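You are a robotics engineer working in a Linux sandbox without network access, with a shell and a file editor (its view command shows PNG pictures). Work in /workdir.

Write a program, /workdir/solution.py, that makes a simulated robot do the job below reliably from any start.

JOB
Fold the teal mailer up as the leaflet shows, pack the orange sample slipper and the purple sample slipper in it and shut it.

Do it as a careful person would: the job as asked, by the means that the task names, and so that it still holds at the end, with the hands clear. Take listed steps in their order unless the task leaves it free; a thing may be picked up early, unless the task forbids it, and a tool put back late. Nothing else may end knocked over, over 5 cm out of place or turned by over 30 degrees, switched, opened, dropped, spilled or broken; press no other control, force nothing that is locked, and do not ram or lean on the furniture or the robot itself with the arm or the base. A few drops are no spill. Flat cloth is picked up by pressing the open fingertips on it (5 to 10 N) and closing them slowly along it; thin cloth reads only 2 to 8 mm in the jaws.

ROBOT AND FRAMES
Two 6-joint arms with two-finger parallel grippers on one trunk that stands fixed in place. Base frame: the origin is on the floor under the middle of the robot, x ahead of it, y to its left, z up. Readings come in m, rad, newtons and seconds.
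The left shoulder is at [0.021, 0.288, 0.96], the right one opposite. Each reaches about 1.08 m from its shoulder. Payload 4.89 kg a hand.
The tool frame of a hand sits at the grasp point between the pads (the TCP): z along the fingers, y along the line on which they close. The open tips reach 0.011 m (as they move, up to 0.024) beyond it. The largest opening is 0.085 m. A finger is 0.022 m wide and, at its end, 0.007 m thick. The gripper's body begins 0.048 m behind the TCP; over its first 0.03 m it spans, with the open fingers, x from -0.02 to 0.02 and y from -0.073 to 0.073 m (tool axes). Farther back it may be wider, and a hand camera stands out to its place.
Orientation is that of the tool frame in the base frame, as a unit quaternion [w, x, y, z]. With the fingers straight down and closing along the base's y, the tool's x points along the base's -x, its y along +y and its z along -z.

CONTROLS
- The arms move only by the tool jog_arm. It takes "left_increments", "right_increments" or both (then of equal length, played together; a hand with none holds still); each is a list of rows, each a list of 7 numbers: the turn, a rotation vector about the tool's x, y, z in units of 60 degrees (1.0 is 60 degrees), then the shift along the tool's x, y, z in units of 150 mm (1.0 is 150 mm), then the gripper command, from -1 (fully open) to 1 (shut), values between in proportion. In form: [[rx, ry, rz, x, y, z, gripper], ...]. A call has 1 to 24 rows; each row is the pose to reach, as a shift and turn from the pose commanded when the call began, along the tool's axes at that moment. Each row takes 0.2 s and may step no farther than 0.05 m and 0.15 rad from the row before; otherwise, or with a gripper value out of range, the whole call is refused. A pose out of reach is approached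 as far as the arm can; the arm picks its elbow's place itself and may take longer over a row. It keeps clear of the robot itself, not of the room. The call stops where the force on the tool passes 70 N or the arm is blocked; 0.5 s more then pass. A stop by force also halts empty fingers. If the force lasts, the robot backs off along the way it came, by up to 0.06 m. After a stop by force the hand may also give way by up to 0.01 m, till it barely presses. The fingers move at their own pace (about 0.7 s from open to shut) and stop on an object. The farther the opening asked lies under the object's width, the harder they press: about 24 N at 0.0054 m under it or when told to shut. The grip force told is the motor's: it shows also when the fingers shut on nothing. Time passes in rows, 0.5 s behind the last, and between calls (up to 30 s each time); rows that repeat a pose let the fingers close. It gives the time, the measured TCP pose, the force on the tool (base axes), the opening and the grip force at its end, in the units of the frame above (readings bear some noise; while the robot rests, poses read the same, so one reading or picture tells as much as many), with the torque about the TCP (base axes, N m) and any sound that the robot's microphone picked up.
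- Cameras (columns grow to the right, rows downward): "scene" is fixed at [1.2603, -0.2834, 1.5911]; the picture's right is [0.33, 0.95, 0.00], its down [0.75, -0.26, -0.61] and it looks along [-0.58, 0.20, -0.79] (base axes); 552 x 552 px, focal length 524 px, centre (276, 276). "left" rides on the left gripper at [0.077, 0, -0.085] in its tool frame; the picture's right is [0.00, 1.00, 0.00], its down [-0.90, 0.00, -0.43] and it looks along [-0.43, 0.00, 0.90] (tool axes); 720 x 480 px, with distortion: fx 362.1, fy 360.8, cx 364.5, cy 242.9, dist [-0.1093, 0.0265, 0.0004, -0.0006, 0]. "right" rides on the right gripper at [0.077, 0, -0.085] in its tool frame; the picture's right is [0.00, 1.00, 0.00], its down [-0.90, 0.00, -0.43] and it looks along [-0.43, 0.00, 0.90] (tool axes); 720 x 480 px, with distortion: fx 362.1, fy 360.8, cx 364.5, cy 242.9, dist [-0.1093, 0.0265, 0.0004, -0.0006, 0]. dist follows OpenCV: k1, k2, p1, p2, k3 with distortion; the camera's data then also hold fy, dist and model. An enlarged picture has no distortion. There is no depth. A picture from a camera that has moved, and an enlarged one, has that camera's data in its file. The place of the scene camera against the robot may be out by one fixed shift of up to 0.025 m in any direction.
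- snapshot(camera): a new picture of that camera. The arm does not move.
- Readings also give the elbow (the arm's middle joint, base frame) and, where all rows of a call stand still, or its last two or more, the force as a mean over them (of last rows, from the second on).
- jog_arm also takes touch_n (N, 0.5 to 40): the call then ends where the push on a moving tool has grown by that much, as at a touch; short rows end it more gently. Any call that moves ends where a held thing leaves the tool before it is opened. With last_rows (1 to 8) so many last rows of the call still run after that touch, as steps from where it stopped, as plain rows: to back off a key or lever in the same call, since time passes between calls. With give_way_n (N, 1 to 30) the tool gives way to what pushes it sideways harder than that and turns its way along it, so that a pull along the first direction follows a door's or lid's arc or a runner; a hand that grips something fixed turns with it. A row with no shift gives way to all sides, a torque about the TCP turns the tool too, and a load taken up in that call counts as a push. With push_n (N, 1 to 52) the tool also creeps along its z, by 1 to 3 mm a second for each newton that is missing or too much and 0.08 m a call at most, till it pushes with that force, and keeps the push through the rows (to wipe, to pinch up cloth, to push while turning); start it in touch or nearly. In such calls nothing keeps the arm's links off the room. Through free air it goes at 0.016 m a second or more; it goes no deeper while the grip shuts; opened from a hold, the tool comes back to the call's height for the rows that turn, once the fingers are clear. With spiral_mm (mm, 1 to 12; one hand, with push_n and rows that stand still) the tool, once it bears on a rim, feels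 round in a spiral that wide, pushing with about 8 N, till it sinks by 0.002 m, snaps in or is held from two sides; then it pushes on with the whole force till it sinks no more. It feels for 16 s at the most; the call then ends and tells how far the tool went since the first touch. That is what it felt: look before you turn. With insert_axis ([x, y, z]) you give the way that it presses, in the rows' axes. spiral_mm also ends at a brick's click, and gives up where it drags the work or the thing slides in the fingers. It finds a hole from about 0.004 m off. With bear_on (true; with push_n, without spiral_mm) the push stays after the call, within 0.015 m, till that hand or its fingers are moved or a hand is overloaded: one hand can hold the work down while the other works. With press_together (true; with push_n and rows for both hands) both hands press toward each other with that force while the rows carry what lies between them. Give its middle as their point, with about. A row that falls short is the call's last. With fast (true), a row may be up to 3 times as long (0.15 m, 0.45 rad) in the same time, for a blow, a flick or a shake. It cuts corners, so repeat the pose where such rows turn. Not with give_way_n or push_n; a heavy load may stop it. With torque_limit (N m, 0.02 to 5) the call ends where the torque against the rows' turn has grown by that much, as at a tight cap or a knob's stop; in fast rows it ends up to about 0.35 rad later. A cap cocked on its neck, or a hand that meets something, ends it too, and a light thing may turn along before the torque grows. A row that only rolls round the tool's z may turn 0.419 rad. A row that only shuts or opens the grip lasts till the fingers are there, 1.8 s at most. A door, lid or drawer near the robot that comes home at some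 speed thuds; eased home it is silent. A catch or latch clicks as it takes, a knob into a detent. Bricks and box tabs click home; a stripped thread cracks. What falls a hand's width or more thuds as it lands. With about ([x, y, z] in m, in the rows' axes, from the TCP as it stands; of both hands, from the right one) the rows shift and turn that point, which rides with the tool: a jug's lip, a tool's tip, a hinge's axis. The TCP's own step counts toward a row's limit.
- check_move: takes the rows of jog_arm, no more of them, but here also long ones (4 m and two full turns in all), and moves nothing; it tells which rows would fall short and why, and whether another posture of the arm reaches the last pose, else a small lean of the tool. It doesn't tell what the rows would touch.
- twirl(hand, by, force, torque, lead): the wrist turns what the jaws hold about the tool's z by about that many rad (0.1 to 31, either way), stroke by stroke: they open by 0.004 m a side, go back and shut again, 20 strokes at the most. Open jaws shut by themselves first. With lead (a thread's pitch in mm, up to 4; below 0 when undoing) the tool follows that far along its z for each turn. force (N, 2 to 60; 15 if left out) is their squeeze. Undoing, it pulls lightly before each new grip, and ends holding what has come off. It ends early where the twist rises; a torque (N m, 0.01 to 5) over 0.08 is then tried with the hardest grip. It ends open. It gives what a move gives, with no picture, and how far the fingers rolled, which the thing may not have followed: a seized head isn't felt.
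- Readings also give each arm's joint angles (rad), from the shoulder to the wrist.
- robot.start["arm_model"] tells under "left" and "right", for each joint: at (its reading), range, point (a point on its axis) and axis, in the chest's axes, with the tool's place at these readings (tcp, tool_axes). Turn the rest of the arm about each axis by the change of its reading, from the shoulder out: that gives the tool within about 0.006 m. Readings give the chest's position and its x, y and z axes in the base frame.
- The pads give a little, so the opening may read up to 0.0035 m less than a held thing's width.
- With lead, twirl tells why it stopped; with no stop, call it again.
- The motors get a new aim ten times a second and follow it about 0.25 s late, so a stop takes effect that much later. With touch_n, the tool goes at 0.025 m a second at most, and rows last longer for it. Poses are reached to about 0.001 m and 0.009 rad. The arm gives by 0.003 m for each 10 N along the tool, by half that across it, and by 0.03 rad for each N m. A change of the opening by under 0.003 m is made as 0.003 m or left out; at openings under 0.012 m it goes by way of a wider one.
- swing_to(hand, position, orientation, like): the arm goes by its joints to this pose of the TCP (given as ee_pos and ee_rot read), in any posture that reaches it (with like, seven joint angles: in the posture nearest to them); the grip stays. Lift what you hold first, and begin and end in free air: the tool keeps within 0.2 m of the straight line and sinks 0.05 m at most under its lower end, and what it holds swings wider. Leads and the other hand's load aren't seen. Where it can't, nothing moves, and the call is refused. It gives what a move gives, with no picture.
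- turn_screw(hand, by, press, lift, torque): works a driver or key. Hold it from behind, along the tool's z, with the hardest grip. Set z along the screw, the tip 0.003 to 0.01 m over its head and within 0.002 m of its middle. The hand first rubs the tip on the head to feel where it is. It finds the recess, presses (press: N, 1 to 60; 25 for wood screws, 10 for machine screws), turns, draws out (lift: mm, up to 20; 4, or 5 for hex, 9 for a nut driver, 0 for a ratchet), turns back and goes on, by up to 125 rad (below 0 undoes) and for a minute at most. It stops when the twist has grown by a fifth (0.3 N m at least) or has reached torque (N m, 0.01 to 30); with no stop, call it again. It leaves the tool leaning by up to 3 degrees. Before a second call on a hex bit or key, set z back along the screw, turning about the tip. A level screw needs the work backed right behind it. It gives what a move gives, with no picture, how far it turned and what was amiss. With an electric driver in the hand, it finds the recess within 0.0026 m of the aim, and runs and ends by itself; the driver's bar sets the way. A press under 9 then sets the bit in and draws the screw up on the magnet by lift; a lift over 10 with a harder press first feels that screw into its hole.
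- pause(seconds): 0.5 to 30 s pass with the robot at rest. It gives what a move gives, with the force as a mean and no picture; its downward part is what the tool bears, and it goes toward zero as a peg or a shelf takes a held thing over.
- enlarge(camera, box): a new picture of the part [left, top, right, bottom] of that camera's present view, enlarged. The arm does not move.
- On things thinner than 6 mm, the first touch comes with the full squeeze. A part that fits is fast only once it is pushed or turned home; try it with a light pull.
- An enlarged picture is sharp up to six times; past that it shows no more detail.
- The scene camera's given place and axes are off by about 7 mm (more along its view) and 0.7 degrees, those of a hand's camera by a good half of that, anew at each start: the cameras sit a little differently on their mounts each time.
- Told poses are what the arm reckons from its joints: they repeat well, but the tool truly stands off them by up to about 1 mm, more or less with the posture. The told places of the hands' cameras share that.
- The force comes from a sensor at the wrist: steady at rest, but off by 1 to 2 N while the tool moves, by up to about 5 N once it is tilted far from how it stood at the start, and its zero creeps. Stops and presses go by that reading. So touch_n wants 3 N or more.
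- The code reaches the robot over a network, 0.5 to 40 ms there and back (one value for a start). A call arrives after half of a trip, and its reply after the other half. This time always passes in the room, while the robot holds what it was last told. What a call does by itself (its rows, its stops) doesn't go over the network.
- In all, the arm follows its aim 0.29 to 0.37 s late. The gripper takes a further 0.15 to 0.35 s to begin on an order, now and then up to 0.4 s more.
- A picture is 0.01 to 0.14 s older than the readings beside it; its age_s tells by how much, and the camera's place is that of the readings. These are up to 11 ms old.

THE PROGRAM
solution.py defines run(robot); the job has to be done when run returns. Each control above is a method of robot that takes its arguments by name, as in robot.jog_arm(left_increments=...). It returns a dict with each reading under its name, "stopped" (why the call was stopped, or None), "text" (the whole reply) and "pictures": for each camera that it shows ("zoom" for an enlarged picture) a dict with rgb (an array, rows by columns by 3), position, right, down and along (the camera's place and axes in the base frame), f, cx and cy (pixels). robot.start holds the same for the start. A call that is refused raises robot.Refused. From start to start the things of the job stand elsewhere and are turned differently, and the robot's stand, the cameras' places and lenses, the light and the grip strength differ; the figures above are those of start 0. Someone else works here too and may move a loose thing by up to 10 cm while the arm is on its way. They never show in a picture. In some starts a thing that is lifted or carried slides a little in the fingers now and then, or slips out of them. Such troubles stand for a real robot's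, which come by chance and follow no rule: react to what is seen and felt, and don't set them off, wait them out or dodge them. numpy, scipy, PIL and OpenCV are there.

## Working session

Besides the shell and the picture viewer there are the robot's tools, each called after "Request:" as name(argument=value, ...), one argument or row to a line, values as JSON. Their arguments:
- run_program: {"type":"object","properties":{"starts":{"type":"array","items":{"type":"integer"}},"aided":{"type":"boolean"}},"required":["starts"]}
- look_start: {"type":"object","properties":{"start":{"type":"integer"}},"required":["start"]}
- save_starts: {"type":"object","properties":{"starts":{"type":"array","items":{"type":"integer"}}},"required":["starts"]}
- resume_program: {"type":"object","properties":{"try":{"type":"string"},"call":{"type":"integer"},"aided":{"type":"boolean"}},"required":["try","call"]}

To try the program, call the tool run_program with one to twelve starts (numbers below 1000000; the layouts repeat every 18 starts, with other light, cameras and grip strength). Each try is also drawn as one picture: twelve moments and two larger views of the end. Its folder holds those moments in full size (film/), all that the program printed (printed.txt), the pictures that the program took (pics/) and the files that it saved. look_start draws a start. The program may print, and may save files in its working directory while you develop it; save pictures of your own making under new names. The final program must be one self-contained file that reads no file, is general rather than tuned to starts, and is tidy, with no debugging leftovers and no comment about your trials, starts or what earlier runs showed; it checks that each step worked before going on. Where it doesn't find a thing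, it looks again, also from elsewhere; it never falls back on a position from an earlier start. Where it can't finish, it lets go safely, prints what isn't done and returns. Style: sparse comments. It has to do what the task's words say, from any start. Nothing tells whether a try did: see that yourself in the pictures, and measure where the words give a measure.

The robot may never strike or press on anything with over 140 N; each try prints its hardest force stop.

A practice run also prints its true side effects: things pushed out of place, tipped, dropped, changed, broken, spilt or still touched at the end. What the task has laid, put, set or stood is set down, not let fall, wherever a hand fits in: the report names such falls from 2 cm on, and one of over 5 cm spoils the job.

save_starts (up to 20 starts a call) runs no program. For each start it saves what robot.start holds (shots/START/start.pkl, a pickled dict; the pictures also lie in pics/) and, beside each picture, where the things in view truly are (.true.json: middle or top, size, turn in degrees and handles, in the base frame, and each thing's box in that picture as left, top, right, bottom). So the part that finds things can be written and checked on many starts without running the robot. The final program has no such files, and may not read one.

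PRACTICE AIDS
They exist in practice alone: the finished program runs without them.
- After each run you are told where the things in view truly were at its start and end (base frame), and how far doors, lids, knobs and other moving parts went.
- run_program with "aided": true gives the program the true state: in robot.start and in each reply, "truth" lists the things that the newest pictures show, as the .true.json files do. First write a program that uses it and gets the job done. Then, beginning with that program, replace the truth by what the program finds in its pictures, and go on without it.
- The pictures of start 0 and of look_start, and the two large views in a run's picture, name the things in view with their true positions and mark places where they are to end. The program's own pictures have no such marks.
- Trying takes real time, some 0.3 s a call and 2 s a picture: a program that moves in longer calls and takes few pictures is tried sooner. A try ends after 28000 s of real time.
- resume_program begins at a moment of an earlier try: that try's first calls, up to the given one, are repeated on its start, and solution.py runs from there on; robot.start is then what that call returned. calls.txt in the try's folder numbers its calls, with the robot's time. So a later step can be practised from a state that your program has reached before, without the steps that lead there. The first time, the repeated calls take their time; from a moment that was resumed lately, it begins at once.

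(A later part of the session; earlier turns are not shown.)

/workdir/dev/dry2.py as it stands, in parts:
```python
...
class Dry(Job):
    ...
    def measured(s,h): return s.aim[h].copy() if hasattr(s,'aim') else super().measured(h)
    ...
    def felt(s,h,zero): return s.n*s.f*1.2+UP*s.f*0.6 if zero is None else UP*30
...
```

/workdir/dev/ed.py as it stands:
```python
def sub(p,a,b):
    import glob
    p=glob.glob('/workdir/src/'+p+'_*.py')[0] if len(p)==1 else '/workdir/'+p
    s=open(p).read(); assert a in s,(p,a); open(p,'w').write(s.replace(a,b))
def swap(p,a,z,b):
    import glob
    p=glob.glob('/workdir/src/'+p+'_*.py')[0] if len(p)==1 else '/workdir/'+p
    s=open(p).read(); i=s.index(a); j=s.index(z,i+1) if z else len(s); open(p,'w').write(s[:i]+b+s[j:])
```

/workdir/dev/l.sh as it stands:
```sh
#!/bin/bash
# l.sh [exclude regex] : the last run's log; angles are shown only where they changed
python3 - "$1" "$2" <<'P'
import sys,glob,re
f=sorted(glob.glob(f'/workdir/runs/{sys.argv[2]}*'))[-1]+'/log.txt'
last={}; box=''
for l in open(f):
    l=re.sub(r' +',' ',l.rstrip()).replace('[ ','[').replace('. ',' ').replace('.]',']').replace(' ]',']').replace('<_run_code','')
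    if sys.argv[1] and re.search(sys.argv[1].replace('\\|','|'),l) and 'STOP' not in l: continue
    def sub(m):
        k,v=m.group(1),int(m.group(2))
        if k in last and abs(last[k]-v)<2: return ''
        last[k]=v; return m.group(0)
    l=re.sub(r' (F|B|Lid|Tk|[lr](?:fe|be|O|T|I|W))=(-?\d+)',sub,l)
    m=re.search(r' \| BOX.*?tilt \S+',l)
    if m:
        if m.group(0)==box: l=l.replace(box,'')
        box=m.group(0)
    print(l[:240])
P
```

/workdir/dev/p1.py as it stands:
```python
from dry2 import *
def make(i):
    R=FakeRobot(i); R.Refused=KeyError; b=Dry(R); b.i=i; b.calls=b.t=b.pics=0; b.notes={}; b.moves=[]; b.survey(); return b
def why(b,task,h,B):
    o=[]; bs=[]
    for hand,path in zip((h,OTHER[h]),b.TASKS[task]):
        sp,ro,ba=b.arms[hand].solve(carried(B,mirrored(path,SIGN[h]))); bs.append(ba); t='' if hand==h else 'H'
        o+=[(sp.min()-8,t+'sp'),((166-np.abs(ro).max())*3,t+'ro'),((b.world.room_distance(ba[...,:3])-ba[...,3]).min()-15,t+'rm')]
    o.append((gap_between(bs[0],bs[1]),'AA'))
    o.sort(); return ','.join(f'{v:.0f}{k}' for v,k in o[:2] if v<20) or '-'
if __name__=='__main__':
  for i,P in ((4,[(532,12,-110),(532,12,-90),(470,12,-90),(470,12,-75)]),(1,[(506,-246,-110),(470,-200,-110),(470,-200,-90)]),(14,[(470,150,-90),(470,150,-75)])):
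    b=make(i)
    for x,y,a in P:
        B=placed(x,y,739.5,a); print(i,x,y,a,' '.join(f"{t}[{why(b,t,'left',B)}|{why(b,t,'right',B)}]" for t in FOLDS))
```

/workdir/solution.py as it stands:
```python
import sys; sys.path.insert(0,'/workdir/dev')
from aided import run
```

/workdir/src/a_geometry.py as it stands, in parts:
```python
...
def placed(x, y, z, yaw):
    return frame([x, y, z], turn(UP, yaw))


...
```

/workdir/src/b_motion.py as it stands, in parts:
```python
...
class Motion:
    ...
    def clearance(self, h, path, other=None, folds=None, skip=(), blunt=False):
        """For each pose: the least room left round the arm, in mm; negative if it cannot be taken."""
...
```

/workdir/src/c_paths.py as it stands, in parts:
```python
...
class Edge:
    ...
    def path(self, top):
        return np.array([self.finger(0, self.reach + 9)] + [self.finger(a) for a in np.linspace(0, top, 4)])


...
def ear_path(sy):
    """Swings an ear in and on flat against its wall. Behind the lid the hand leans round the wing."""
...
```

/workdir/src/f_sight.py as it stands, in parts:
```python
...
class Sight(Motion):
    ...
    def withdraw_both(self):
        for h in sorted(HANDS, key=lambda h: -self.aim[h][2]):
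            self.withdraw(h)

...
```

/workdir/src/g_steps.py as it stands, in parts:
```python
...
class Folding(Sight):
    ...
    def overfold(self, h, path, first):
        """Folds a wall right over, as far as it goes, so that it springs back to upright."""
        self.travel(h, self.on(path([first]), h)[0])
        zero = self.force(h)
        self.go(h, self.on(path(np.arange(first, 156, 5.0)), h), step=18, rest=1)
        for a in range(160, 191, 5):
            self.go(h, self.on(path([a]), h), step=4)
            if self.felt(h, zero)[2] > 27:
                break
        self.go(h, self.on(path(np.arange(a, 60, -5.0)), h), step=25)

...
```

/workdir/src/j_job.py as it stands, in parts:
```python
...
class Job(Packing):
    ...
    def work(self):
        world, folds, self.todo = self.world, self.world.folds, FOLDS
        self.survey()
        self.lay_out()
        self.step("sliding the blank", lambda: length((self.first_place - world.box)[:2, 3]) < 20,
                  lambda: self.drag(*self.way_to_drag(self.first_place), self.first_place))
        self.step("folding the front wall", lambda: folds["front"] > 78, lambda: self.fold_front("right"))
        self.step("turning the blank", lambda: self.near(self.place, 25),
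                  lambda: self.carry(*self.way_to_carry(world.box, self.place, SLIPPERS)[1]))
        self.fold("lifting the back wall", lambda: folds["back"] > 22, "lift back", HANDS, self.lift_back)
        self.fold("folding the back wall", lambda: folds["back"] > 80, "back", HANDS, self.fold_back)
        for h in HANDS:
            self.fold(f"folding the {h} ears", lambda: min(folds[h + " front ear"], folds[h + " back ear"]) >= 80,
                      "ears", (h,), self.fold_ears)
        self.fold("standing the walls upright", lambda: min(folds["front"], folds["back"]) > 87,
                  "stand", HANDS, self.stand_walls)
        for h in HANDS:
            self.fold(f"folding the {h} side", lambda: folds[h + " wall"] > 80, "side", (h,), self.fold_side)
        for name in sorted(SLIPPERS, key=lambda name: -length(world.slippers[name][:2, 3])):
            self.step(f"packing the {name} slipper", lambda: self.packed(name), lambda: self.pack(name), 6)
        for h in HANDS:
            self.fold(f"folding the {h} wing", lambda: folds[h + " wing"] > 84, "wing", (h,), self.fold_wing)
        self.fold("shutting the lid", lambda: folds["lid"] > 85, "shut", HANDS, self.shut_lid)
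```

```bash
cd /workdir && dev/l.sh 'travel<|view<|^truth' | cut -c1-200
```

```text
STATE unseen: ['F', 'B', 'Lid', 'Tk', 'lfe', 'lbe', 'lO', 'lT', 'lI', 'lW', 'rfe', 'rbe', 'rO', 'rT', 'rI', 'rW']
STATE unseen: ['rI']
STEP moving the orange slipper aside at call 19
#21 move_slipper<set_aside L[-307 -44.4 18.5] f[0.2 0.3 1.3] w65
#22 move_slipper<set_aside L[-307.4 -44.6 18.8] f[0.6 0.4 -0.1] w36
 MOVED orange sample slipper [360 -23 763 -52] -> [359 -24 783 -53] tilt 2
#23 move_slipper<set_aside L[-307.6 -44.4 38.8] f[0.7 1.1 -1.6] w35
 MOVED orange sample slipper [359 -24 783 -53] -> [320 -3 783 5] tilt 2
 MOVED orange sample slipper [320 -3 783 5] -> [319 -3 773 5] tilt 2
#25 move_slipper<set_aside L[-381.1 -15.5 28.6] f[-0.1 0.4 0.1] w35
 MOVED orange sample slipper [319 -3 773 5] -> [320 -3 763 5] tilt 2
#26 move_slipper<set_aside L[-381 -15.6 18.9] f[0.3 -0.2 0.5] w35
#27 move_slipper<set_aside L[-380.8 -15.3 18.9] f[-0.7 -0.3 0.8] w59
#28 move_slipper<set_aside L[-381.5 -9 62.7] f[0.2 0.2 -0.2] w59
STATE unseen: ['rbe', 'rO', 'rT', 'rI', 'rW']
STEP folding the front wall at call 32
#34 nudge<press L[-15.5 34.5 4] f[-5.9 1.4 21.1] w0
#35 nudge<press L[-15.6 34.5 3.9] f[-5.7 1 38] w0
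#36 nudge<press L[-15.6 34.6 3.9] f[-2.6 0.4 42.5] w0
#37 nudge<press L[-15.6 34.6 4] f[0.4 -0.5 43.8] w0
#39 bite<lift_edge (l f[-0 -1 44]) R[25.2 -150.1 -1.5] f[0.1 -0.5 0] w0
#40 bite<lift_edge (l f[0 -0 44]) R[25.4 -146 -1.5] f[0 -0.5 -0.7] w0
#41 bite<lift_edge (l f[1 -1 44]) R[24.8 -145.4 -1.9] f[0.3 -0.4 -0.1] w0
#42 bite<lift_edge (l f[0 -1 44]) R[25.6 -143.5 -1.2] f[0.2 -0.3 0] w0
#43 bite<lift_edge (l f[0 -0 44]) R[25.4 -142.7 -1] f[0.2 -3.2 0.8] w0
#44 bite<lift_edge (l f[0 -0 44]) R[25.4 -142.6 -1] f[-0.8 -9.8 1.2] w0
#45 bite<lift_edge (l f[-0 0 44]) R[25.4 -142.6 -1] f[-1.4 -12.9 1.8] w0
#46 bite<lift_edge (l f[0 0 44]) R[25.7 -142.4 -0.9] f[-1.6 -14.9 1.9] w0
#47 lift_edge<fold_front (l f[-0 0 44]) R[25.8 -142.5 -0.8] f[3.3 -12.5 -4.9] w0
#48 lift_edge<fold_front (l f[-0 1 45]) R[25.7 -142 3.8] f[1 -14.3 -1.2] w0 F=4
#49 lift_edge<fold_front (l f[0 1 44]) R[25.7 -141.6 8.3] f[1.8 -13.1 -1.4] w0 F=8
#50 lift_edge<fold_front (l f[-0 1 44]) R[25.7 -141.1 11.6] f[1.7 -15.2 -1.3] w0 F=11
#51 lift_edge<fold_front (l f[0 1 44]) R[26 -139.4 17.6] f[0.9 -13.7 -1.2] w0 F=16
#52 lift_edge<fold_front (l f[-0 2 44]) R[26.5 -137.4 22.5] f[2.5 -15.1 0.4] w0 F=21
#53 lift_edge<fold_front (l f[-0 2 44]) R[26.3 -134.7 28.7] f[2.6 -14.9 1.4] w0 F=27
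#54 lift_edge<fold_front (l f[-0 2 44]) R[26.5 -130.9 35.6] f[2.7 -13.2 2.9] w0 F=34
#55 lift_edge<fold_front (l f[0 2 43]) R[26.4 -125.5 42.9] f[1 -13.6 5.6] w0 F=42
#56 lift_edge<fold_front (l f[0 2 44]) R[26.1 -118.2 49.4] f[0.5 -10.2 5.1] w0 F=51 | BOX [0.4 1.3 1.5] 0.7 tilt 0
#57 nudge<fold_front (l f[-0 2 44]) R[25.1 -158.6 47.8] f[0.5 0.1 -0.3] w0 F=22
#59 overfold<fold_front (l f[-0 2 44]) R[30.5 -45.3 41.6] f[-0.9 -2.7 3.1] w0 F=128
#60 overfold<fold_front (l f[1 1 44]) R[30.3 -35.1 31.4] f[-2.6 -8.1 9.7] w0 F=144 lfe=-18 rfe=-18
#61 overfold<fold_front (l f[1 2 44]) R[30.5 -31.7 26.7] f[-4.8 -9.3 14.8] w0 F=150 lfe=-37 rfe=-37
#62 overfold<fold_front (l f[1 1 43]) R[30.4 -28.4 20] f[-2.5 -3.9 9.9] w0 F=158 lfe=-68 rfe=-68
#63 overfold<fold_front (l f[1 2 43]) R[30.2 -27.8 18.1] f[-3 -4.8 13.9] w0 F=160 lfe=-75 rfe=-75
#64 overfold<fold_front (l f[1 2 43]) R[30.4 -27.3 17.2] f[-5.4 -7.7 22.1] w0 lfe=-78 rfe=-78
#65 overfold<fold_front (l f[2 2 43]) R[30.4 -27.3 16.5] f[-7.7 -9.3 28.9] w0 F=162
#66 overfold<fold_front (l f[-0 1 44]) R[30 -103.2 44] f[-0.5 -0 0.4] w0 F=93 lfe=-41 rfe=-41
#67 nudge<fold_front (l f[0 2 44]) R[30 -123.1 63.8] f[-0.1 -0.3 -0.5] w0
#68 let_go<fold_front L[-16.6 35.6 15.2] f[-0.5 -0.8 -0.4] w0
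STATE F:93 lfe:-41 rfe:-41 unseen: ['rbe', 'rO', 'rT', 'rI', 'rW']
STEP turning the blank at call 73
#76 carry<<lambda> L[-0.5 -67.2 35.9] f[-0.2 0.2 -0.3] w3 F=90
 MOVED teal mailer [698 19 742 -4] -> [521 4 742 -80] tilt 0
#77 carry<<lambda> L[-241.1 -43.1 35.8] f[-0.2 0.5 -0.2] w3 | BOX [-175.3 -27.6 2.5] -75.8 tilt 0
 MOVED teal mailer [521 4 742 -80] -> [497 2 742 -90] tilt 0
#78 carry<<lambda> L[-265.8 -35.5 35.9] f[-0.4 -0.9 -0.2] w3 | BOX [-199 -31.3 2.5] -85.8 tilt 0
#79 carry<<lambda> L[-0.5 -67.7 36.3] f[0 -0.2 -0.3] w40
#80 carry<<lambda> L[-0.6 -68.1 86.1] f[-0.1 0.4 0.4] w40
STATE F:90 lfe:-41 rfe:-41 unseen: ['B', 'Lid', 'Tk', 'lW', 'rW']
STEP lifting the back wall at call 85
#87 nudge<press L[44.4 -0.4 4.9] f[-3.5 -4.5 19.6] w0
#88 nudge<press L[44.4 -0.3 4.7] f[-3.3 -4.5 35.7] w0
#89 nudge<press L[44.4 -0.3 4.9] f[-1.3 0.4 32.9] w0
#91 bite<lift_edge (l f[-1 0 33]) R[129.1 262.4 -2] f[-0.1 0.1 0.1] w0
#92 bite<lift_edge (l f[-1 0 32]) R[128.1 259 -2.4] f[0.4 0.3 -0.5] w0
#93 bite<lift_edge (l f[-1 0 32]) R[127.9 258 -2.4] f[0.5 0.3 -0.8] w0
#94 bite<lift_edge (l f[-1 0 32]) R[127.4 256.3 -2.3] f[-0.1 0.3 -0.5] w0
#95 bite<lift_edge (l f[-1 0 32]) R[127.5 255.4 -2.5] f[1 2.7 -0.2] w0
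#96 bite<lift_edge (l f[-1 0 33]) R[127.5 255.3 -1.9] f[1.1 5.3 -0.7] w0
#97 lift_edge<lift_back (l f[-1 0 33]) R[127.5 255.3 6.8] f[1.7 4.1 -1.1] w0 B=2
#98 lift_edge<lift_back (l f[-1 0 33]) R[127.5 254.2 19.1] f[1.2 5 -1.2] w0 B=4 Lid=4
#99 lift_edge<lift_back (l f[-1 -0 33]) R[127.4 252.2 30.9] f[0.9 3.6 -0.9] w0 B=7 Lid=6 rW=2
#100 lift_edge<lift_back (l f[-1 -0 33]) R[127.4 249 43] f[1.1 5.9 -0.1] w0 B=9 Lid=8
#101 lift_edge<lift_back (l f[-1 0 32]) R[127.2 244.3 57.9] f[1.9 5.3 -0.9] w0 B=12 Lid=11 rW=5
#102 lift_edge<lift_back (l f[-1 0 32]) R[127 238.2 71.2] f[1.9 5.2 -0.2] w0 B=15 Lid=14
#103 lift_edge<lift_back (l f[-1 0 33]) R[127 229.7 87.2] f[0 5.3 0.1] w0 B=20 rW=7
#104 lift_edge<lift_back (l f[-1 -0 33]) R[127.3 217.1 104.8] f[1.4 4.4 1.2] w0 B=27
#105 lift_edge<lift_back (l f[-1 -0 33]) R[127.6 200.2 121.9] f[2 3.5 1] w0 B=35 rW=9
#106 lift_edge<lift_back (l f[-1 -0 33]) R[127.6 178.6 138.2] f[0.9 2.8 0.5] w0 B=45
#107 lift_edge<lift_back (l f[-1 0 32]) R[127.1 152.1 151.9] f[1.5 2.1 -0.6] w0 B=56 Lid=12
#108 lift_edge<lift_back (l f[-1 -0 33]) R[127.1 124 161] f[0.4 1.5 -0.4] w0 B=66
#109 lift_edge<lift_back (l f[-1 -0 32]) R[127.2 95.1 164.5] f[0.2 1.1 -0.1] w0 B=77 Lid=10
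#110 lift_back<logged (l f[-1 -1 33]) R[127.2 232.6 75.9] f[0.1 -0.5 -0.3] w0 B=30
#111 nudge<lift_back (l f[-1 -0 33]) R[135.8 255.9 76.3] f[0.4 0.5 -0.1] w0
#112 let_go<lift_back L[44 -1.1 16.6] f[0.8 -1 -0.2] w0
STATE F:90 B:30 lfe:-41 rfe:-41 unseen: ['B', 'Lid', 'Tk', 'lW']
STEP folding the back wall at call 117
#119 nudge<press L[-158.4 -10.3 8.4] f[1.3 -4.1 25] w0
#120 nudge<press L[-158.5 -10.3 8.4] f[1.4 -0.3 36.3] w0
#123 overfold<fold_back (l f[2 -0 36]) R[14.9 115.3 231] f[-0.2 0.9 -1.2] w0 B=75 Lid=8 Tk=2
#124 overfold<fold_back (l f[1 -0 37]) R[14.6 34.2 51.2] f[-0.4 0.4 2.2] w0 B=131 Lid=2
#125 overfold<fold_back (l f[1 0 36]) R[14.6 39 30.6] f[2.4 8 18.9] w0 B=142 lbe=-9 rbe=-9
#126 overfold<fold_back (l f[2 0 36]) R[14.6 37.1 27.8] f[2.7 7.7 24.3] w0 B=146 lbe=-18 rbe=-18
#127 overfold<fold_back (l f[2 0 36]) R[14.5 35.8 25.7] f[3.6 7 29.2] w0 B=149 lbe=-26 rbe=-26
#128 overfold<fold_back (l f[2 -0 37]) R[14.7 144.4 225.5] f[0.2 -0 -0.5] w0 B=80 lbe=-12 rbe=-12
#129 overfold<fold_back (l f[2 -1 37]) R[14.6 187.5 210.5] f[0.2 0.1 -0.7] w0
#130 nudge<fold_back (l f[2 0 36]) R[15.4 186.8 250.5] f[0.4 -0 -0.9] w0
#131 let_go<fold_back L[-158.6 -10.4 20.5] f[0.8 0.8 -1] w0
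STATE F:90 B:80 lfe:-41 lbe:-12 rfe:-41 rbe:-12 unseen: ['B', 'lO', 'lI', 'rI']
STEP folding the left ears at call 136
#138 nudge<press R[39.9 5.9 5] f[1.9 -3.7 16.1] w0
#139 nudge<press R[39.9 5.9 4.9] f[0.2 -1.3 21.4] w0
#141 fold_ears<logged L[-95.4 19.5 23.6] f[-0.3 -1 0] w0 (r f[0 -1 21]) B=89 lbe=109
#142 fold_ears<logged L[-54.5 48.4 23.5] f[0.9 -1.4 0.5] w0 (r f[0 -1 21]) B=71 lbe=161
#143 fold_ears<logged L[-115.3 23.2 68] f[0.1 -0.7 -0.4] w0 (r f[1 -1 21]) lbe=85
#145 fold_ears<logged L[-55.5 -49.3 23.7] f[-0.6 0.7 -0.6] w0 (r f[0 -1 21]) F=83 lfe=170
#146 fold_ears<logged L[-109.4 -24.2 68.2] f[0.6 -0.1 -0.6] w0 (r f[0 -1 21]) lfe=90
#147 let_go<fold_ears R[38.9 6.3 16.5] f[0.4 0.1 -0.7] w0
STATE F:83 B:71 lfe:89 lbe:85 rfe:-41 rbe:-12 unseen: ['B', 'lO', 'lI', 'rbe']
STEP folding the right ears at call 152
#154 nudge<press L[-40.2 4.1 4.8] f[-0.6 -3.2 15.2] w0
#155 nudge<press L[-40.2 4.1 4.7] f[-0.8 -1.8 22.2] w0
TROUBLE folding the right ears Trouble('the right hand has no room at its goal')
#156 come_free<step L[-44.5 0.1 24.6] f[0.9 -0.3 -0.9] w0 | BOX [-1.2 -0.9 1.5] -0.0 tilt 0
STATE F:83 B:71 lfe:89 lbe:85 rfe:-41 rbe:-12 unseen: ['B', 'lO', 'lI', 'rbe']
STEP folding the right ears at call 161
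#163 nudge<press L[-39.1 4 5] f[-0.8 -2.9 13.3] w0
#164 nudge<press L[-39.1 4 4.9] f[-0.7 -2.1 22] w0
#165 nudge<press L[-39.1 4.1 5] f[2.8 -0.2 21.5] w0
TROUBLE folding the right ears Trouble('the right hand has no room at its goal')
#166 come_free<step L[-44.2 -1.1 24.5] f[0.8 -0.1 -0.1] w0 | BOX [-1.5 -1.2 1.5] -0.1 tilt 0
STATE F:83 B:71 lfe:89 lbe:85 rfe:-41 rbe:-12 unseen: ['B', 'lO', 'lI', 'rbe']
STEP folding the right ears at call 171
#173 nudge<press L[-39.7 5.9 4.9] f[-1.2 -5.4 14.5] w0
#174 nudge<press L[-39.7 6 4.8] f[-0.8 -2.2 22] w0
#175 nudge<press L[-39.7 6 4.9] f[-0.3 0 21.7] w0
TROUBLE folding the right ears Trouble('the right hand has no room at its goal')
#176 come_free<step L[-44 0.4 24.3] f[0.2 -0.2 -0.9] w0 | BOX [-1.2 -1.9 1.5] -0.0 tilt 0
STATE F:83 B:71 lfe:89 lbe:85 rfe:-41 rbe:-12 unseen: ['B', 'lO', 'lI', 'rbe']
STEP folding the right ears at call 181
#183 nudge<press L[-39.4 5 4.7] f[-1.6 -3.1 14.2] w0
#184 nudge<press L[-39.5 4.9 4.6] f[-1.1 -2.3 21.4] w0
TROUBLE folding the right ears Trouble('the right hand has no room at its goal')
#185 come_free<step L[-44.1 0.6 24.1] f[0.5 -0.2 0.4] w0 | BOX [-0.5 -1.2 1.5] -0.1 tilt 0
STATE F:83 B:71 lfe:89 lbe:85 rfe:-41 rbe:-12 unseen: ['B', 'lO', 'lI', 'rbe']
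FAILED Traceback (most recent call last):
 File "/workdir/dev/aided.py", line 48, in run
 try: b.work(); log('DONE'); print('done')
 ~~~~~~^^
 File "/workdir/src/j_job.py", line 74, in work
 self.fold(f"folding the {h} ears", lambda: min(folds[h + " front ear"], folds[h + " back ear"]) >= 80,
 ~~~~~~~~~^^^^^^^^^^^^^^^^^^^^^^^^^^^^^^^^^^^^^^^^^^^^^^^^^^^^^^^^^^^^^^^^^^^^^^^^^^^^^^^^^^^^^^^^^^^^^
 "ears", (h,), self.fold_ears)
 ^^^^^^^^^^^^^^^^^^^^^^^^^^^^^
 File "/workdir/src/j_job.py", line 59, in fold
 self.step(what, done, attempt, 4)
 ~~~~~~~~~^^^^^^^^^^^^^^^^^^^^^^^^
 File "/workdir/dev/aided.py", line 45, in step
 super().step(what,done,logged,tries)
 ~~~~~~~~~~~~^^^^^^^^^^^^^^^^^^^^^^^^
 File "/workdir/src/j_job.py", line 20, in step
 raise Trouble(what + " did not work")
a_geometry.Trouble: folding the right ears did not work
```

View /workdir/runs/048_start4/film.png

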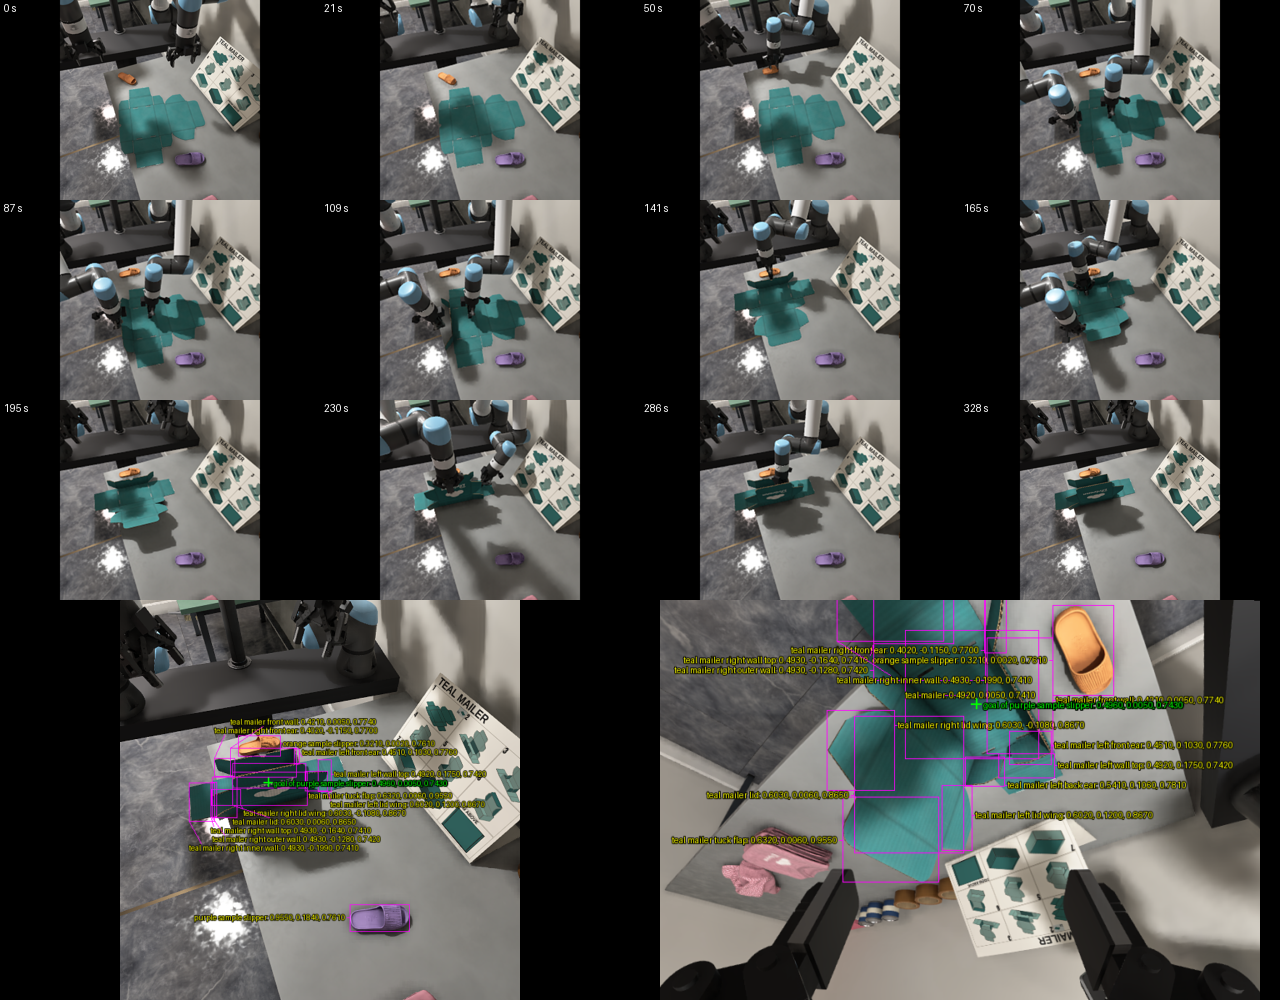

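```bash
cd /workdir && grep -n "def overfold" -A22 dev/old_e_steps.py | head -70; grep -n "def fold_back" -A22 dev/old_e_steps.py; grep -l "lbe=-7" runs/*/log.txt; grep -h "B=1[3-6]" runs/027*/log.txt runs/026*/log.txt| cut -c1-200 | head -30
```

```text
runs/021_start4/log.txt
runs/027_start4/log.txt
runs/028_start4/log.txt
#24 t=223 push L[-0.3 37.7 29.2] f[-1.6  6.   7.3] w0 R[159.7 -14.9   7.8] f[-0.8 -1.  30.7] w0 F=95 B=144 rfe=-41 lbe=-18 rbe=-18 Lid=1 | box [0.1 1.1 2. ] yaw -65.0 tilt 0 
#25 t=224 over 155.0 L[-0.2 36.2 27.3] f[-2.1  7.8 10.3] w0 R[159.7 -14.9   7.8] f[-0.8 -1.3 30.8] w0 F=95 B=147 rfe=-41 lbe=-24 rbe=-24 Lid=1 | box [0.1 1.1 1. ] yaw -65.0 tilt 0 
#26 t=225 over 160.0 L[-0.2 35.3 25.7] f[-3.   7.8 15.8] w0 R[159.7 -14.9   7.8] f[-0.5 -1.1 30.9] w0 F=95 B=149 rfe=-41 lbe=-30 rbe=-30 Lid=1 | box [0.1 1.1 1. ] yaw -65.0 tilt 0 
#27 t=226 over 165.0 L[-0.3 34.  23.9] f[-3.7  6.9 22.4] w0 R[159.7 -14.9   7.8] f[-0.3 -0.9 30.1] w0 F=95 B=151 rfe=-41 lbe=-36 rbe=-36 Lid=1 | box [0.1 1.1 1. ] yaw -65.0 tilt 0 
#28 t=228 over 170.0 L[ 0.  32.8 21.3] f[-4.8  6.  26.7] w0 R[159.7 -14.9   7.8] f[-0.1 -0.6 30. ] w0 F=95 B=154 rfe=-41 lbe=-47 rbe=-47 Lid=-3 | box [0.1 1.1 1. ] yaw -65.0 tilt 0 
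#29 t=229 over 175.0 L[-0.2 30.7 17.3] f[-5.   4.8 28.3] w0 R[159.7 -14.9   7.8] f[-0.5 -0.1 30.1] w0 F=95 B=159 rfe=-41 lbe=-64 rbe=-64 Lid=-12 | box [0.1 1.1 1. ] yaw -65.0 tilt 0 
#30 t=230 over 180.0 L[ 0.1 29.8 14.6] f[-5.4  2.2 33.7] w0 R[159.7 -14.9   7.8] f[-0.   0.1 29.6] w0 F=83 B=162 rfe=-41 lbe=-76 rbe=-76 Lid=-13 | box [0.1 1.1 1. ] yaw -65.0 tilt 0 
#31 t=231 over 185.0 L[-0.  29.5 14.1] f[-9.1 -0.7 44.3] w0 R[159.7 -14.8   7.8] f[ 0.1  0.9 28.6] w0 F=83 B=163 rfe=-41 lbe=-79 rbe=-79 Lid=-14 | box [0.1 1.1 1. ] yaw -65.0 tilt 0 
```

```bash
cd /workdir && cat > /tmp/a.py <<'E'
import sys; sys.path.insert(0,'/workdir/dev')
from ed import *
sub('g','''        for a in range(160, 191, 5):
            self.go(h, self.on(path([a]), h), step=4)
            if self.felt(h, zero)[2] > 27:
''','''        for a in range(160, 201, 5):
            self.go(h, self.on(path([a]), h), step=4)
            if self.felt(h, zero)[2] > (30 if self.measured(h)[2] < self.world.table + 17 else 48):
''')
sub('j','folds["front"] > 78','folds["front"] > 86')
sub('j','folds["back"] > 80','folds["back"] > 86')
E
python3 /tmp/a.py; ls -la --time-style=full-iso solution.py runs/048_start4/ data | cut -c30-; cat > /tmp/b.py <<'E'
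import sys; sys.path.insert(0,'/workdir/dev')
from p1 import *
b=make(4); B=placed(492,5,739.5,-90); b.world.box=B; b.withdraw_both()
for back in (71,76,80,83,90,97):
    b.world.folds.update(front=83,back=back,**{'right back ear':-41,'right front ear':-41})
    print(back,[b.clearance('right',b.on(ear_path(sy),'right')[0]) for sy in (1,-1)])
E
python3 /tmp/b.py
```

```text
 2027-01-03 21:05:57.325262593 +0000 solution.py



4096 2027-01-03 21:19:49.321002334 +0000 .
4096 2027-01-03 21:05:57.288962558 +0000 ..
6580 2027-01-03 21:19:49.329002335 +0000 048_start4.pkl



4096 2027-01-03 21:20:12.837003458 +0000 .
4096 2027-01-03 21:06:50.764965114 +0000 ..
3654 1970-01-01 00:00:00.000000000 +0000 calls.txt
4096 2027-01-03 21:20:12.813003457 +0000 film
3006 1970-01-01 00:00:00.000000000 +0000 film.png
1173 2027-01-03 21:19:49.321002334 +0000 log.txt
4096 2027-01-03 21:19:49.144321508 +0000 pics
 306 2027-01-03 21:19:49.321002334 +0000 printed.txt
  68 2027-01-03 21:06:50.771662174 +0000 solution.py
71 [array([-10.]), array([4.7])]
76 [array([0.9]), array([4.7])]
80 [array([10.]), array([4.7])]
83 [array([14.2]), array([4.7])]
90 [array([17.3]), array([4.7])]
97 [array([19.7]), array([4.7])]
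```

Request:
run_program(
  starts=[4,1,7,15],
  aided=true,
)

```text
start 4: the program ran to its end; ended at 687 s after 363 calls; force stops 0; side effects: gift box flap is still touched; picture: runs/049_start4/film.png
truly, at the start (base frame, m): teal mailer middle [0.698, 0.018, 0.741], turned -5.0 degrees; orange sample slipper middle [0.366, -0.021, 0.761], turned -50.0 degrees; teal mailer inside top [0.698, 0.022, 0.743], turned -5.0 degrees; purple sample slipper middle [0.955, 0.184, 0.761], turned -9.0 degrees; teal mailer left lid wing middle [0.6, 0.226, 0.741], turned to 0.0 degrees (shut 90.0, open 0.0); teal mailer lid middle [0.713, 0.215, 0.741], turned to -0.0 degrees (shut 90.0, open 0.0); teal mailer left back ear middle [0.578, 0.126, 0.741], turned to 0.0 degrees (shut 90.0, open 0.0); teal mailer tuck flap middle [0.721, 0.31, 0.741], turned to -0.0 degrees (shut 90.0, open 0.0); teal mailer back wall middle [0.706, 0.117, 0.741], turned to -0.0 degrees (shut 90.0, open 0.0); mailer leaflet middle [0.656, 0.509, 0.873], turned 12.0 degrees; teal mailer left front ear middle [0.562, -0.071, 0.741], turned to -0.0 degrees (shut 90.0, open 0.0); teal mailer right lid wing middle [0.827, 0.208, 0.741], turned to 0.0 degrees (shut 90.0, open 0.0); teal mailer left outer wall middle [0.565, 0.028, 0.741], turned to 0.0 degrees (shut 90.0, open 0.0); teal mailer left wall top middle [0.529, 0.031, 0.741], turned to 0.0 degrees (shut 90.0, open 0.0); teal mailer front wall middle [0.69, -0.082, 0.741], turned to 0.0 degrees (shut 90.0, open 0.0); teal mailer left inner wall middle [0.494, 0.034, 0.741], turned to 0.0 degrees (shut 90.0, open 0.0)
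truly, at the end (base frame, m): teal mailer middle [0.477, 0.001, 0.741], turned -97.0 degrees; orange sample slipper middle [0.446, -0.01, 0.764], turned -9.0 degrees; teal mailer inside top [0.481, 0.001, 0.743], turned -97.0 degrees; purple sample slipper middle [0.509, -0.018, 0.764], turned -5.0 degrees; teal mailer back wall middle [0.544, -0.007, 0.774], turned to 91.1 degrees (shut 90.0, open 0.0); teal mailer tuck flap middle [0.454, 0.004, 0.921], turned to 68.2 degrees (shut 90.0, open 0.0); teal mailer lid middle [0.513, -0.003, 0.865], turned to 26.3 degrees (shut 90.0, open 0.0); teal mailer left back ear middle [0.526, 0.093, 0.772], turned to 89.6 degrees (shut 90.0, open 0.0); teal mailer right inner wall middle [0.465, -0.092, 0.775], turned to 92.4 degrees (shut 90.0, open 0.0); teal mailer right lid wing middle [0.479, -0.089, 0.855], turned to 91.0 degrees (shut 90.0, open 0.0); teal mailer left inner wall middle [0.489, 0.094, 0.775], turned to 93.4 degrees (shut 90.0, open 0.0); teal mailer right wall top middle [0.465, -0.096, 0.807], turned to 86.9 degrees (shut 90.0, open 0.0); teal mailer left lid wing middle [0.502, 0.088, 0.855], turned to 90.8 degrees (shut 90.0, open 0.0); teal mailer left wall top middle [0.49, 0.098, 0.807], turned to 85.9 degrees (shut 90.0, open 0.0); teal mailer right outer wall middle [0.464, -0.099, 0.774], turned to 89.6 degrees (shut 90.0, open 0.0); teal mailer left outer wall middle [0.49, 0.101, 0.774], turned to 89.6 degrees (shut 90.0, open 0.0)
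truly, parts that move: teal mailer left lid wing turns from 90 (shut) to 0 (open) degrees: 0 at the start, 0 to 172 on the way, 90.8 at the end; teal mailer lid turns from 90 (shut) to 0 (open) degrees: -0 at the start, -10.6 to 36.4 on the way, 26.3 at the end; teal mailer left back ear turns from 90 (shut) to 0 (open) degrees: 0 at the start, -69.6 to 164.3 on the way, 89.6 at the end; teal mailer tuck flap turns from 90 (shut) to 0 (open) degrees: -0 at the start, -0 to 110.7 on the way, 68.2 at the end; teal mailer back wall turns from 90 (shut) to 0 (open) degrees: -0 at the start, -0 to 161.1 on the way, 91.1 at the end; teal mailer left front ear turns from 90 (shut) to 0 (open) degrees: -0 at the start, -78.9 to 169.7 on the way, 89.6 at the end; teal mailer right lid wing turns from 90 (shut) to 0 (open) degrees: 0 at the start, 0 to 172 on the way, 91 at the end; teal mailer left outer wall turns from 90 (shut) to 0 (open) degrees: 0 at the start, 0 to 90.4 on the way, 89.6 at the end
shutting the lid: a move was stopped (out of reach)
failed Trouble('a move was stopped (out of reach)')

start 1: the program ran to its end; ended at 159 s after 82 calls; force stops 0; side effects: none; picture: runs/049_start1/film.png
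truly, at the start (base frame, m): teal mailer middle [0.662, -0.501, 0.741], turned -53.0 degrees; orange sample slipper middle [0.421, -0.221, 0.761], turned 97.0 degrees; teal mailer inside top [0.666, -0.498, 0.743], turned -53.0 degrees; purple sample slipper middle [0.932, -0.678, 0.761], turned 154.0 degrees; teal mailer front wall middle [0.583, -0.561, 0.741], turned to 0.0 degrees (shut 90.0, open 0.0); teal mailer left front ear middle [0.506, -0.459, 0.741], turned to -0.0 degrees (shut 90.0, open 0.0); teal mailer left inner wall middle [0.539, -0.338, 0.741], turned to 0.0 degrees (shut 90.0, open 0.0); teal mailer left back ear middle [0.664, -0.339, 0.741], turned to 0.0 degrees (shut 90.0, open 0.0); teal mailer left wall top middle [0.56, -0.366, 0.741], turned to 0.0 degrees (shut 90.0, open 0.0); teal mailer left lid wing middle [0.753, -0.289, 0.741], turned to 0.0 degrees (shut 90.0, open 0.0); mailer leaflet middle [0.909, -0.122, 0.873], turned -47.0 degrees; teal mailer right front ear middle [0.661, -0.662, 0.741], turned to -0.0 degrees (shut 90.0, open 0.0); teal mailer left outer wall middle [0.582, -0.394, 0.741], turned to 0.0 degrees (shut 90.0, open 0.0); teal mailer right outer wall middle [0.743, -0.607, 0.741], turned to 0.0 degrees (shut 90.0, open 0.0); teal mailer right wall top middle [0.765, -0.635, 0.741], turned to 0.0 degrees (shut 90.0, open 0.0); teal mailer back wall middle [0.742, -0.44, 0.741], turned to -0.0 degrees (shut 90.0, open 0.0)
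truly, at the end (base frame, m): teal mailer middle [0.518, -0.351, 0.741], turned -54.0 degrees; orange sample slipper middle [0.679, 0.077, 0.761], turned -50.0 degrees; teal mailer inside top [0.521, -0.348, 0.743], turned -54.0 degrees; purple sample slipper middle [0.932, -0.678, 0.761], turned 154.0 degrees; teal mailer back wall middle [0.6, -0.292, 0.742], turned to 0.0 degrees (shut 90.0, open 0.0); teal mailer left outer wall middle [0.44, -0.242, 0.742], turned to 0.0 degrees (shut 90.0, open 0.0); teal mailer left back ear middle [0.524, -0.189, 0.742], turned to 0.1 degrees (shut 90.0, open 0.0); teal mailer front wall middle [0.437, -0.409, 0.744], turned to 4.6 degrees (shut 90.0, open 0.0); teal mailer left wall top middle [0.419, -0.213, 0.742], turned to -0.0 degrees (shut 90.0, open 0.0); teal mailer right outer wall middle [0.596, -0.459, 0.742], turned to 0.0 degrees (shut 90.0, open 0.0); teal mailer right back ear middle [0.673, -0.397, 0.742], turned to 0.1 degrees (shut 90.0, open 0.0); teal mailer lid middle [0.679, -0.235, 0.742], turned to -0.0 degrees (shut 90.0, open 0.0); teal mailer left front ear middle [0.364, -0.304, 0.744], turned to 0.0 degrees (shut 90.0, open 0.0); teal mailer left lid wing middle [0.614, -0.141, 0.742], turned to 0.0 degrees (shut 90.0, open 0.0); teal mailer left inner wall middle [0.399, -0.184, 0.742], turned to -0.0 degrees (shut 90.0, open 0.0); teal mailer right wall top middle [0.617, -0.488, 0.742], turned to 0.0 degrees (shut 90.0, open 0.0)
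truly, parts that move: teal mailer front wall turns from 90 (shut) to 0 (open) degrees: 0 at the start, 0 to 21.1 on the way, 4.6 at the end; teal mailer left front ear turns from 90 (shut) to 0 (open) degrees: -0 at the start, -0 to -0 on the way, 0 at the end; teal mailer left inner wall turns from 90 (shut) to 0 (open) degrees: 0 at the start, 0 to 0 on the way, -0 at the end; teal mailer left back ear turns from 90 (shut) to 0 (open) degrees: 0 at the start, 0 to 0.1 on the way, 0.1 at the end; teal mailer left wall top turns from 90 (shut) to 0 (open) degrees: 0 at the start, 0 to 0 on the way, -0 at the end; teal mailer left lid wing turns from 90 (shut) to 0 (open) degrees: 0 at the start, 0 to 0 on the way, 0 at the end; teal mailer right front ear turns from 90 (shut) to 0 (open) degrees: -0 at the start, -0 to 0.1 on the way, 0.1 at the end; teal mailer left outer wall turns from 90 (shut) to 0 (open) degrees: 0 at the start, 0 to 0 on the way, 0 at the end
folding the front wall: the flap slipped off the finger
failed Trouble('a move was stopped (out of reach)')

start 7: the program ran to its end; ended at 761 s after 402 calls; force stops 0; side effects: none; picture: runs/049_start7/film.png
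truly, at the start (base frame, m): teal mailer middle [0.805, 0.007, 0.741], turned 46.0 degrees; orange sample slipper middle [0.405, 0.052, 0.761], turned -176.0 degrees; teal mailer inside top [0.802, 0.01, 0.743], turned 46.0 degrees; purple sample slipper middle [1.013, -0.065, 0.761], turned -48.0 degrees; mailer leaflet middle [0.68, 0.409, 0.873], turned -8.0 degrees; teal mailer tuck flap middle [0.593, 0.21, 0.741], turned to -0.0 degrees (shut 90.0, open 0.0); teal mailer left inner wall middle [0.664, -0.141, 0.741], turned to 0.0 degrees (shut 90.0, open 0.0); teal mailer right lid wing middle [0.739, 0.228, 0.741], turned to 0.0 degrees (shut 90.0, open 0.0); teal mailer lid middle [0.662, 0.144, 0.741], turned to 0.0 degrees (shut 90.0, open 0.0); teal mailer left wall top middle [0.688, -0.115, 0.741], turned to 0.0 degrees (shut 90.0, open 0.0); teal mailer left outer wall middle [0.713, -0.089, 0.741], turned to 0.0 degrees (shut 90.0, open 0.0); teal mailer left front ear middle [0.788, -0.153, 0.741], turned to -0.0 degrees (shut 90.0, open 0.0); teal mailer right back ear middle [0.822, 0.168, 0.741], turned to 0.0 degrees (shut 90.0, open 0.0); teal mailer left lid wing middle [0.582, 0.063, 0.741], turned to 0.0 degrees (shut 90.0, open 0.0); teal mailer back wall middle [0.733, 0.076, 0.741], turned to -0.0 degrees (shut 90.0, open 0.0); teal mailer left back ear middle [0.646, -0.017, 0.741], turned to 0.0 degrees (shut 90.0, open 0.0)
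truly, at the end (base frame, m): teal mailer middle [0.501, -0.067, 0.741], turned -104.0 degrees; teal mailer right wall top middle [0.477, -0.161, 0.807], turned to 87.8 degrees (shut 90.0, open 0.0); teal mailer left wall top middle [0.526, 0.028, 0.807], turned to 84.8 degrees (shut 90.0, open 0.0); teal mailer right lid wing middle [0.479, -0.153, 0.78], turned to 91.1 degrees (shut 90.0, open 0.0); teal mailer right outer wall middle [0.476, -0.164, 0.774], turned to 89.6 degrees (shut 90.0, open 0.0); teal mailer right inner wall middle [0.478, -0.157, 0.775], turned to 91.5 degrees (shut 90.0, open 0.0); teal mailer left lid wing middle [0.523, 0.02, 0.78], turned to 91.0 degrees (shut 90.0, open 0.0); teal mailer lid middle [0.502, -0.067, 0.804], turned to 91.1 degrees (shut 90.0, open 0.0); teal mailer left outer wall middle [0.526, 0.031, 0.774], turned to 89.6 degrees (shut 90.0, open 0.0); teal mailer left inner wall middle [0.525, 0.024, 0.775], turned to 94.5 degrees (shut 90.0, open 0.0); teal mailer right back ear middle [0.512, -0.17, 0.772], turned to 89.6 degrees (shut 90.0, open 0.0); teal mailer front wall middle [0.436, -0.05, 0.774], turned to 89.3 degrees (shut 90.0, open 0.0); teal mailer tuck flap middle [0.439, -0.05, 0.773], turned to 88.5 degrees (shut 90.0, open 0.0); teal mailer back wall middle [0.566, -0.083, 0.774], turned to 90.9 degrees (shut 90.0, open 0.0)
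truly, parts that move: teal mailer tuck flap turns from 90 (shut) to 0 (open) degrees: -0 at the start, -0 to 109.2 on the way, 88.5 at the end; teal mailer left inner wall turns from 90 (shut) to 0 (open) degrees: 0 at the start, 0 to 110.6 on the way, 94.5 at the end; teal mailer right lid wing turns from 90 (shut) to 0 (open) degrees: 0 at the start, 0 to 172 on the way, 91.1 at the end; teal mailer lid turns from 90 (shut) to 0 (open) degrees: 0 at the start, -12.2 to 91.1 on the way, 91.1 at the end; teal mailer left wall top turns from 90 (shut) to 0 (open) degrees: 0 at the start, 0 to 97.6 on the way, 84.8 at the end; teal mailer left outer wall turns from 90 (shut) to 0 (open) degrees: 0 at the start, 0 to 90.4 on the way, 89.6 at the end; teal mailer left front ear turns from 90 (shut) to 0 (open) degrees: -0 at the start, -78.9 to 168.3 on the way, 89.6 at the end; teal mailer right back ear turns from 90 (shut) to 0 (open) degrees: 0 at the start, -73.4 to 165.2 on the way, 89.6 at the end
done

start 15: the program ran to its end; ended at 740 s after 394 calls; force stops 0; side effects: none; picture: runs/049_start15/film.png
truly, at the start (base frame, m): teal mailer middle [0.729, 0.195, 0.741], turned 35.0 degrees; orange sample slipper middle [0.405, 0.159, 0.761], turned 123.0 degrees; teal mailer inside top [0.727, 0.198, 0.743], turned 35.0 degrees; purple sample slipper middle [1.037, 0.318, 0.761], turned -74.0 degrees; mailer leaflet middle [0.652, 0.613, 0.873], turned 4.0 degrees; teal mailer left inner wall middle [0.562, 0.077, 0.741], turned to 0.0 degrees (shut 90.0, open 0.0); teal mailer left wall top middle [0.591, 0.098, 0.741], turned to 0.0 degrees (shut 90.0, open 0.0); teal mailer left front ear middle [0.681, 0.041, 0.741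], turned to -0.0 degrees (shut 90.0, open 0.0); teal mailer tuck flap middle [0.561, 0.435, 0.741], turned to -0.0 degrees (shut 90.0, open 0.0); teal mailer left outer wall middle [0.62, 0.118, 0.741], turned to 0.0 degrees (shut 90.0, open 0.0); teal mailer lid middle [0.615, 0.357, 0.741], turned to -0.0 degrees (shut 90.0, open 0.0); teal mailer left back ear middle [0.568, 0.202, 0.741], turned to 0.0 degrees (shut 90.0, open 0.0); teal mailer right lid wing middle [0.708, 0.424, 0.741], turned to 0.0 degrees (shut 90.0, open 0.0); teal mailer left lid wing middle [0.521, 0.293, 0.741], turned to 0.0 degrees (shut 90.0, open 0.0); teal mailer front wall middle [0.787, 0.113, 0.741], turned to 0.0 degrees (shut 90.0, open 0.0); teal mailer back wall middle [0.672, 0.277, 0.741], turned to -0.0 degrees (shut 90.0, open 0.0)
truly, at the end (base frame, m): teal mailer middle [0.475, 0.1, 0.741], turned -92.0 degrees; teal mailer right wall top middle [0.471, 0.002, 0.807], turned to 84.2 degrees (shut 90.0, open 0.0); teal mailer left wall top middle [0.478, 0.197, 0.807], turned to 87.5 degrees (shut 90.0, open 0.0); teal mailer right lid wing middle [0.471, 0.011, 0.78], turned to 90.9 degrees (shut 90.0, open 0.0); teal mailer right outer wall middle [0.471, -0.001, 0.774], turned to 89.6 degrees (shut 90.0, open 0.0); teal mailer right inner wall middle [0.471, 0.006, 0.775], turned to 95.2 degrees (shut 90.0, open 0.0); teal mailer left lid wing middle [0.478, 0.189, 0.78], turned to 91.0 degrees (shut 90.0, open 0.0); teal mailer lid middle [0.475, 0.1, 0.804], turned to 91.2 degrees (shut 90.0, open 0.0); teal mailer left outer wall middle [0.479, 0.201, 0.774], turned to 89.6 degrees (shut 90.0, open 0.0); teal mailer left inner wall middle [0.478, 0.193, 0.775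], turned to 91.9 degrees (shut 90.0, open 0.0); teal mailer right back ear middle [0.507, 0.001, 0.772], turned to 89.6 degrees (shut 90.0, open 0.0); teal mailer front wall middle [0.407, 0.102, 0.774], turned to 89.3 degrees (shut 90.0, open 0.0); teal mailer tuck flap middle [0.41, 0.102, 0.773], turned to 88.4 degrees (shut 90.0, open 0.0); teal mailer back wall middle [0.542, 0.097, 0.774], turned to 90.9 degrees (shut 90.0, open 0.0)
truly, parts that move: teal mailer left inner wall turns from 90 (shut) to 0 (open) degrees: 0 at the start, 0 to 111.7 on the way, 91.9 at the end; teal mailer left wall top turns from 90 (shut) to 0 (open) degrees: 0 at the start, 0 to 98.2 on the way, 87.5 at the end; teal mailer left front ear turns from 90 (shut) to 0 (open) degrees: -0 at the start, -78.9 to 168.2 on the way, 89.6 at the end; teal mailer tuck flap turns from 90 (shut) to 0 (open) degrees: -0 at the start, -0 to 107.9 on the way, 88.4 at the end; teal mailer left outer wall turns from 90 (shut) to 0 (open) degrees: 0 at the start, -0.1 to 90.4 on the way, 89.6 at the end; teal mailer lid turns from 90 (shut) to 0 (open) degrees: -0 at the start, -9.6 to 91.2 on the way, 91.2 at the end; teal mailer left back ear turns from 90 (shut) to 0 (open) degrees: 0 at the start, -62 to 165.9 on the way, 89.6 at the end; teal mailer right lid wing turns from 90 (shut) to 0 (open) degrees: 0 at the start, 0 to 172 on the way, 90.9 at the end
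done
```

```bash
cd /workdir; ls -la --time-style=full-iso data | cut -c23-; for s in 4 1 7 15; do ls -la --time-style=full-iso runs/049_start$s/solution.py | cut -c30-; done
for s in 4 7 15; do grep "STEP\|TROUBLE\|STOP\|heard" runs/049_start$s/log.txt | sed 's/^\(#[0-9]*\).*heard/\1 heard/; s/STEP //; s/at call //; s/folding the //' | tr '\n' ';' | cut -c1-1500; echo; done; dev/l.sh 'travel<|view<|^truth' 049_start1_ 2>/dev/null | head -1
```

```text
nt     4096 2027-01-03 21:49:43.909088127 +0000 .
nt     4096 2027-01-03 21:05:57.288962558 +0000 ..
nt 15936580 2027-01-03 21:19:49.329002335 +0000 048_start4.pkl
nt  9651577 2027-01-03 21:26:18.357020933 +0000 049_start1.pkl
nt 25041881 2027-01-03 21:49:43.921088127 +0000 049_start15.pkl
nt 21631740 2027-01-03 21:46:55.689080085 +0000 049_start4.pkl
nt 25269261 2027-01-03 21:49:28.285087380 +0000 049_start7.pkl
027-01-03 21:21:27.294492733 +0000 runs/049_start4/solution.py
027-01-03 21:21:27.421910383 +0000 runs/049_start1/solution.py
027-01-03 21:21:26.937643501 +0000 runs/049_start7/solution.py
027-01-03 21:21:25.336873596 +0000 runs/049_start15/solution.py
moving the orange slipper aside 19;front wall 32;turning the blank 72;lifting the back wall 84;back wall 116;left ears 139;right ears 155;standing the walls upright 171;standing the walls upright 180;standing the walls upright 189;left side 198;#231 heard: click, click;right side 246;#278 heard: click, click;packing the purple slipper 293;packing the orange slipper 307;left wing 320;right wing 334;shutting the lid 350;TROUBLE shutting the lid Trouble('a move was stopped (out of reach)');

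moving the orange slipper aside 17;sliding the blank 32;front wall 43;turning the blank 85;lifting the back wall 97;back wall 128;left ears 150;right ears 166;standing the walls upright 183;standing the walls upright 192;left side 201;#237 heard: click, click;right side 250;#285 heard: click, click;packing the purple slipper 298;packing the purple slipper 313;packing the orange slipper 327;left wing 340;right wing 355;shutting the lid 370;

moving the orange slipper aside 17;sliding the blank 32;front wall 43;turning the blank 86;lifting the back wall 98;back wall 130;left ears 152;right ears 169;standing the walls upright 185;left side 194;#234 heard: click, click;right side 241;#272 heard: click, click;packing the purple slipper 289;packing the purple slipper 302;packing the orange slipper 317;left wing 332;right wing 347;shutting the lid 361;#378 shut_lid<logged L[ -0.2 -40.6  87.2] f[-1.4 -2.6  0.4] w43 F=90 B=91 Lid=70 Tk=103 lfe=90 lbe=90 lT=88 lW=91 rfe=90 rbe=90 rT=84 rW=91 | BOX [0.2 3.7 1.5] -0.0 tilt 0 STOP stopped in row 1 (left hand): the held thing left the tool; the commanded pose is now the ;
```

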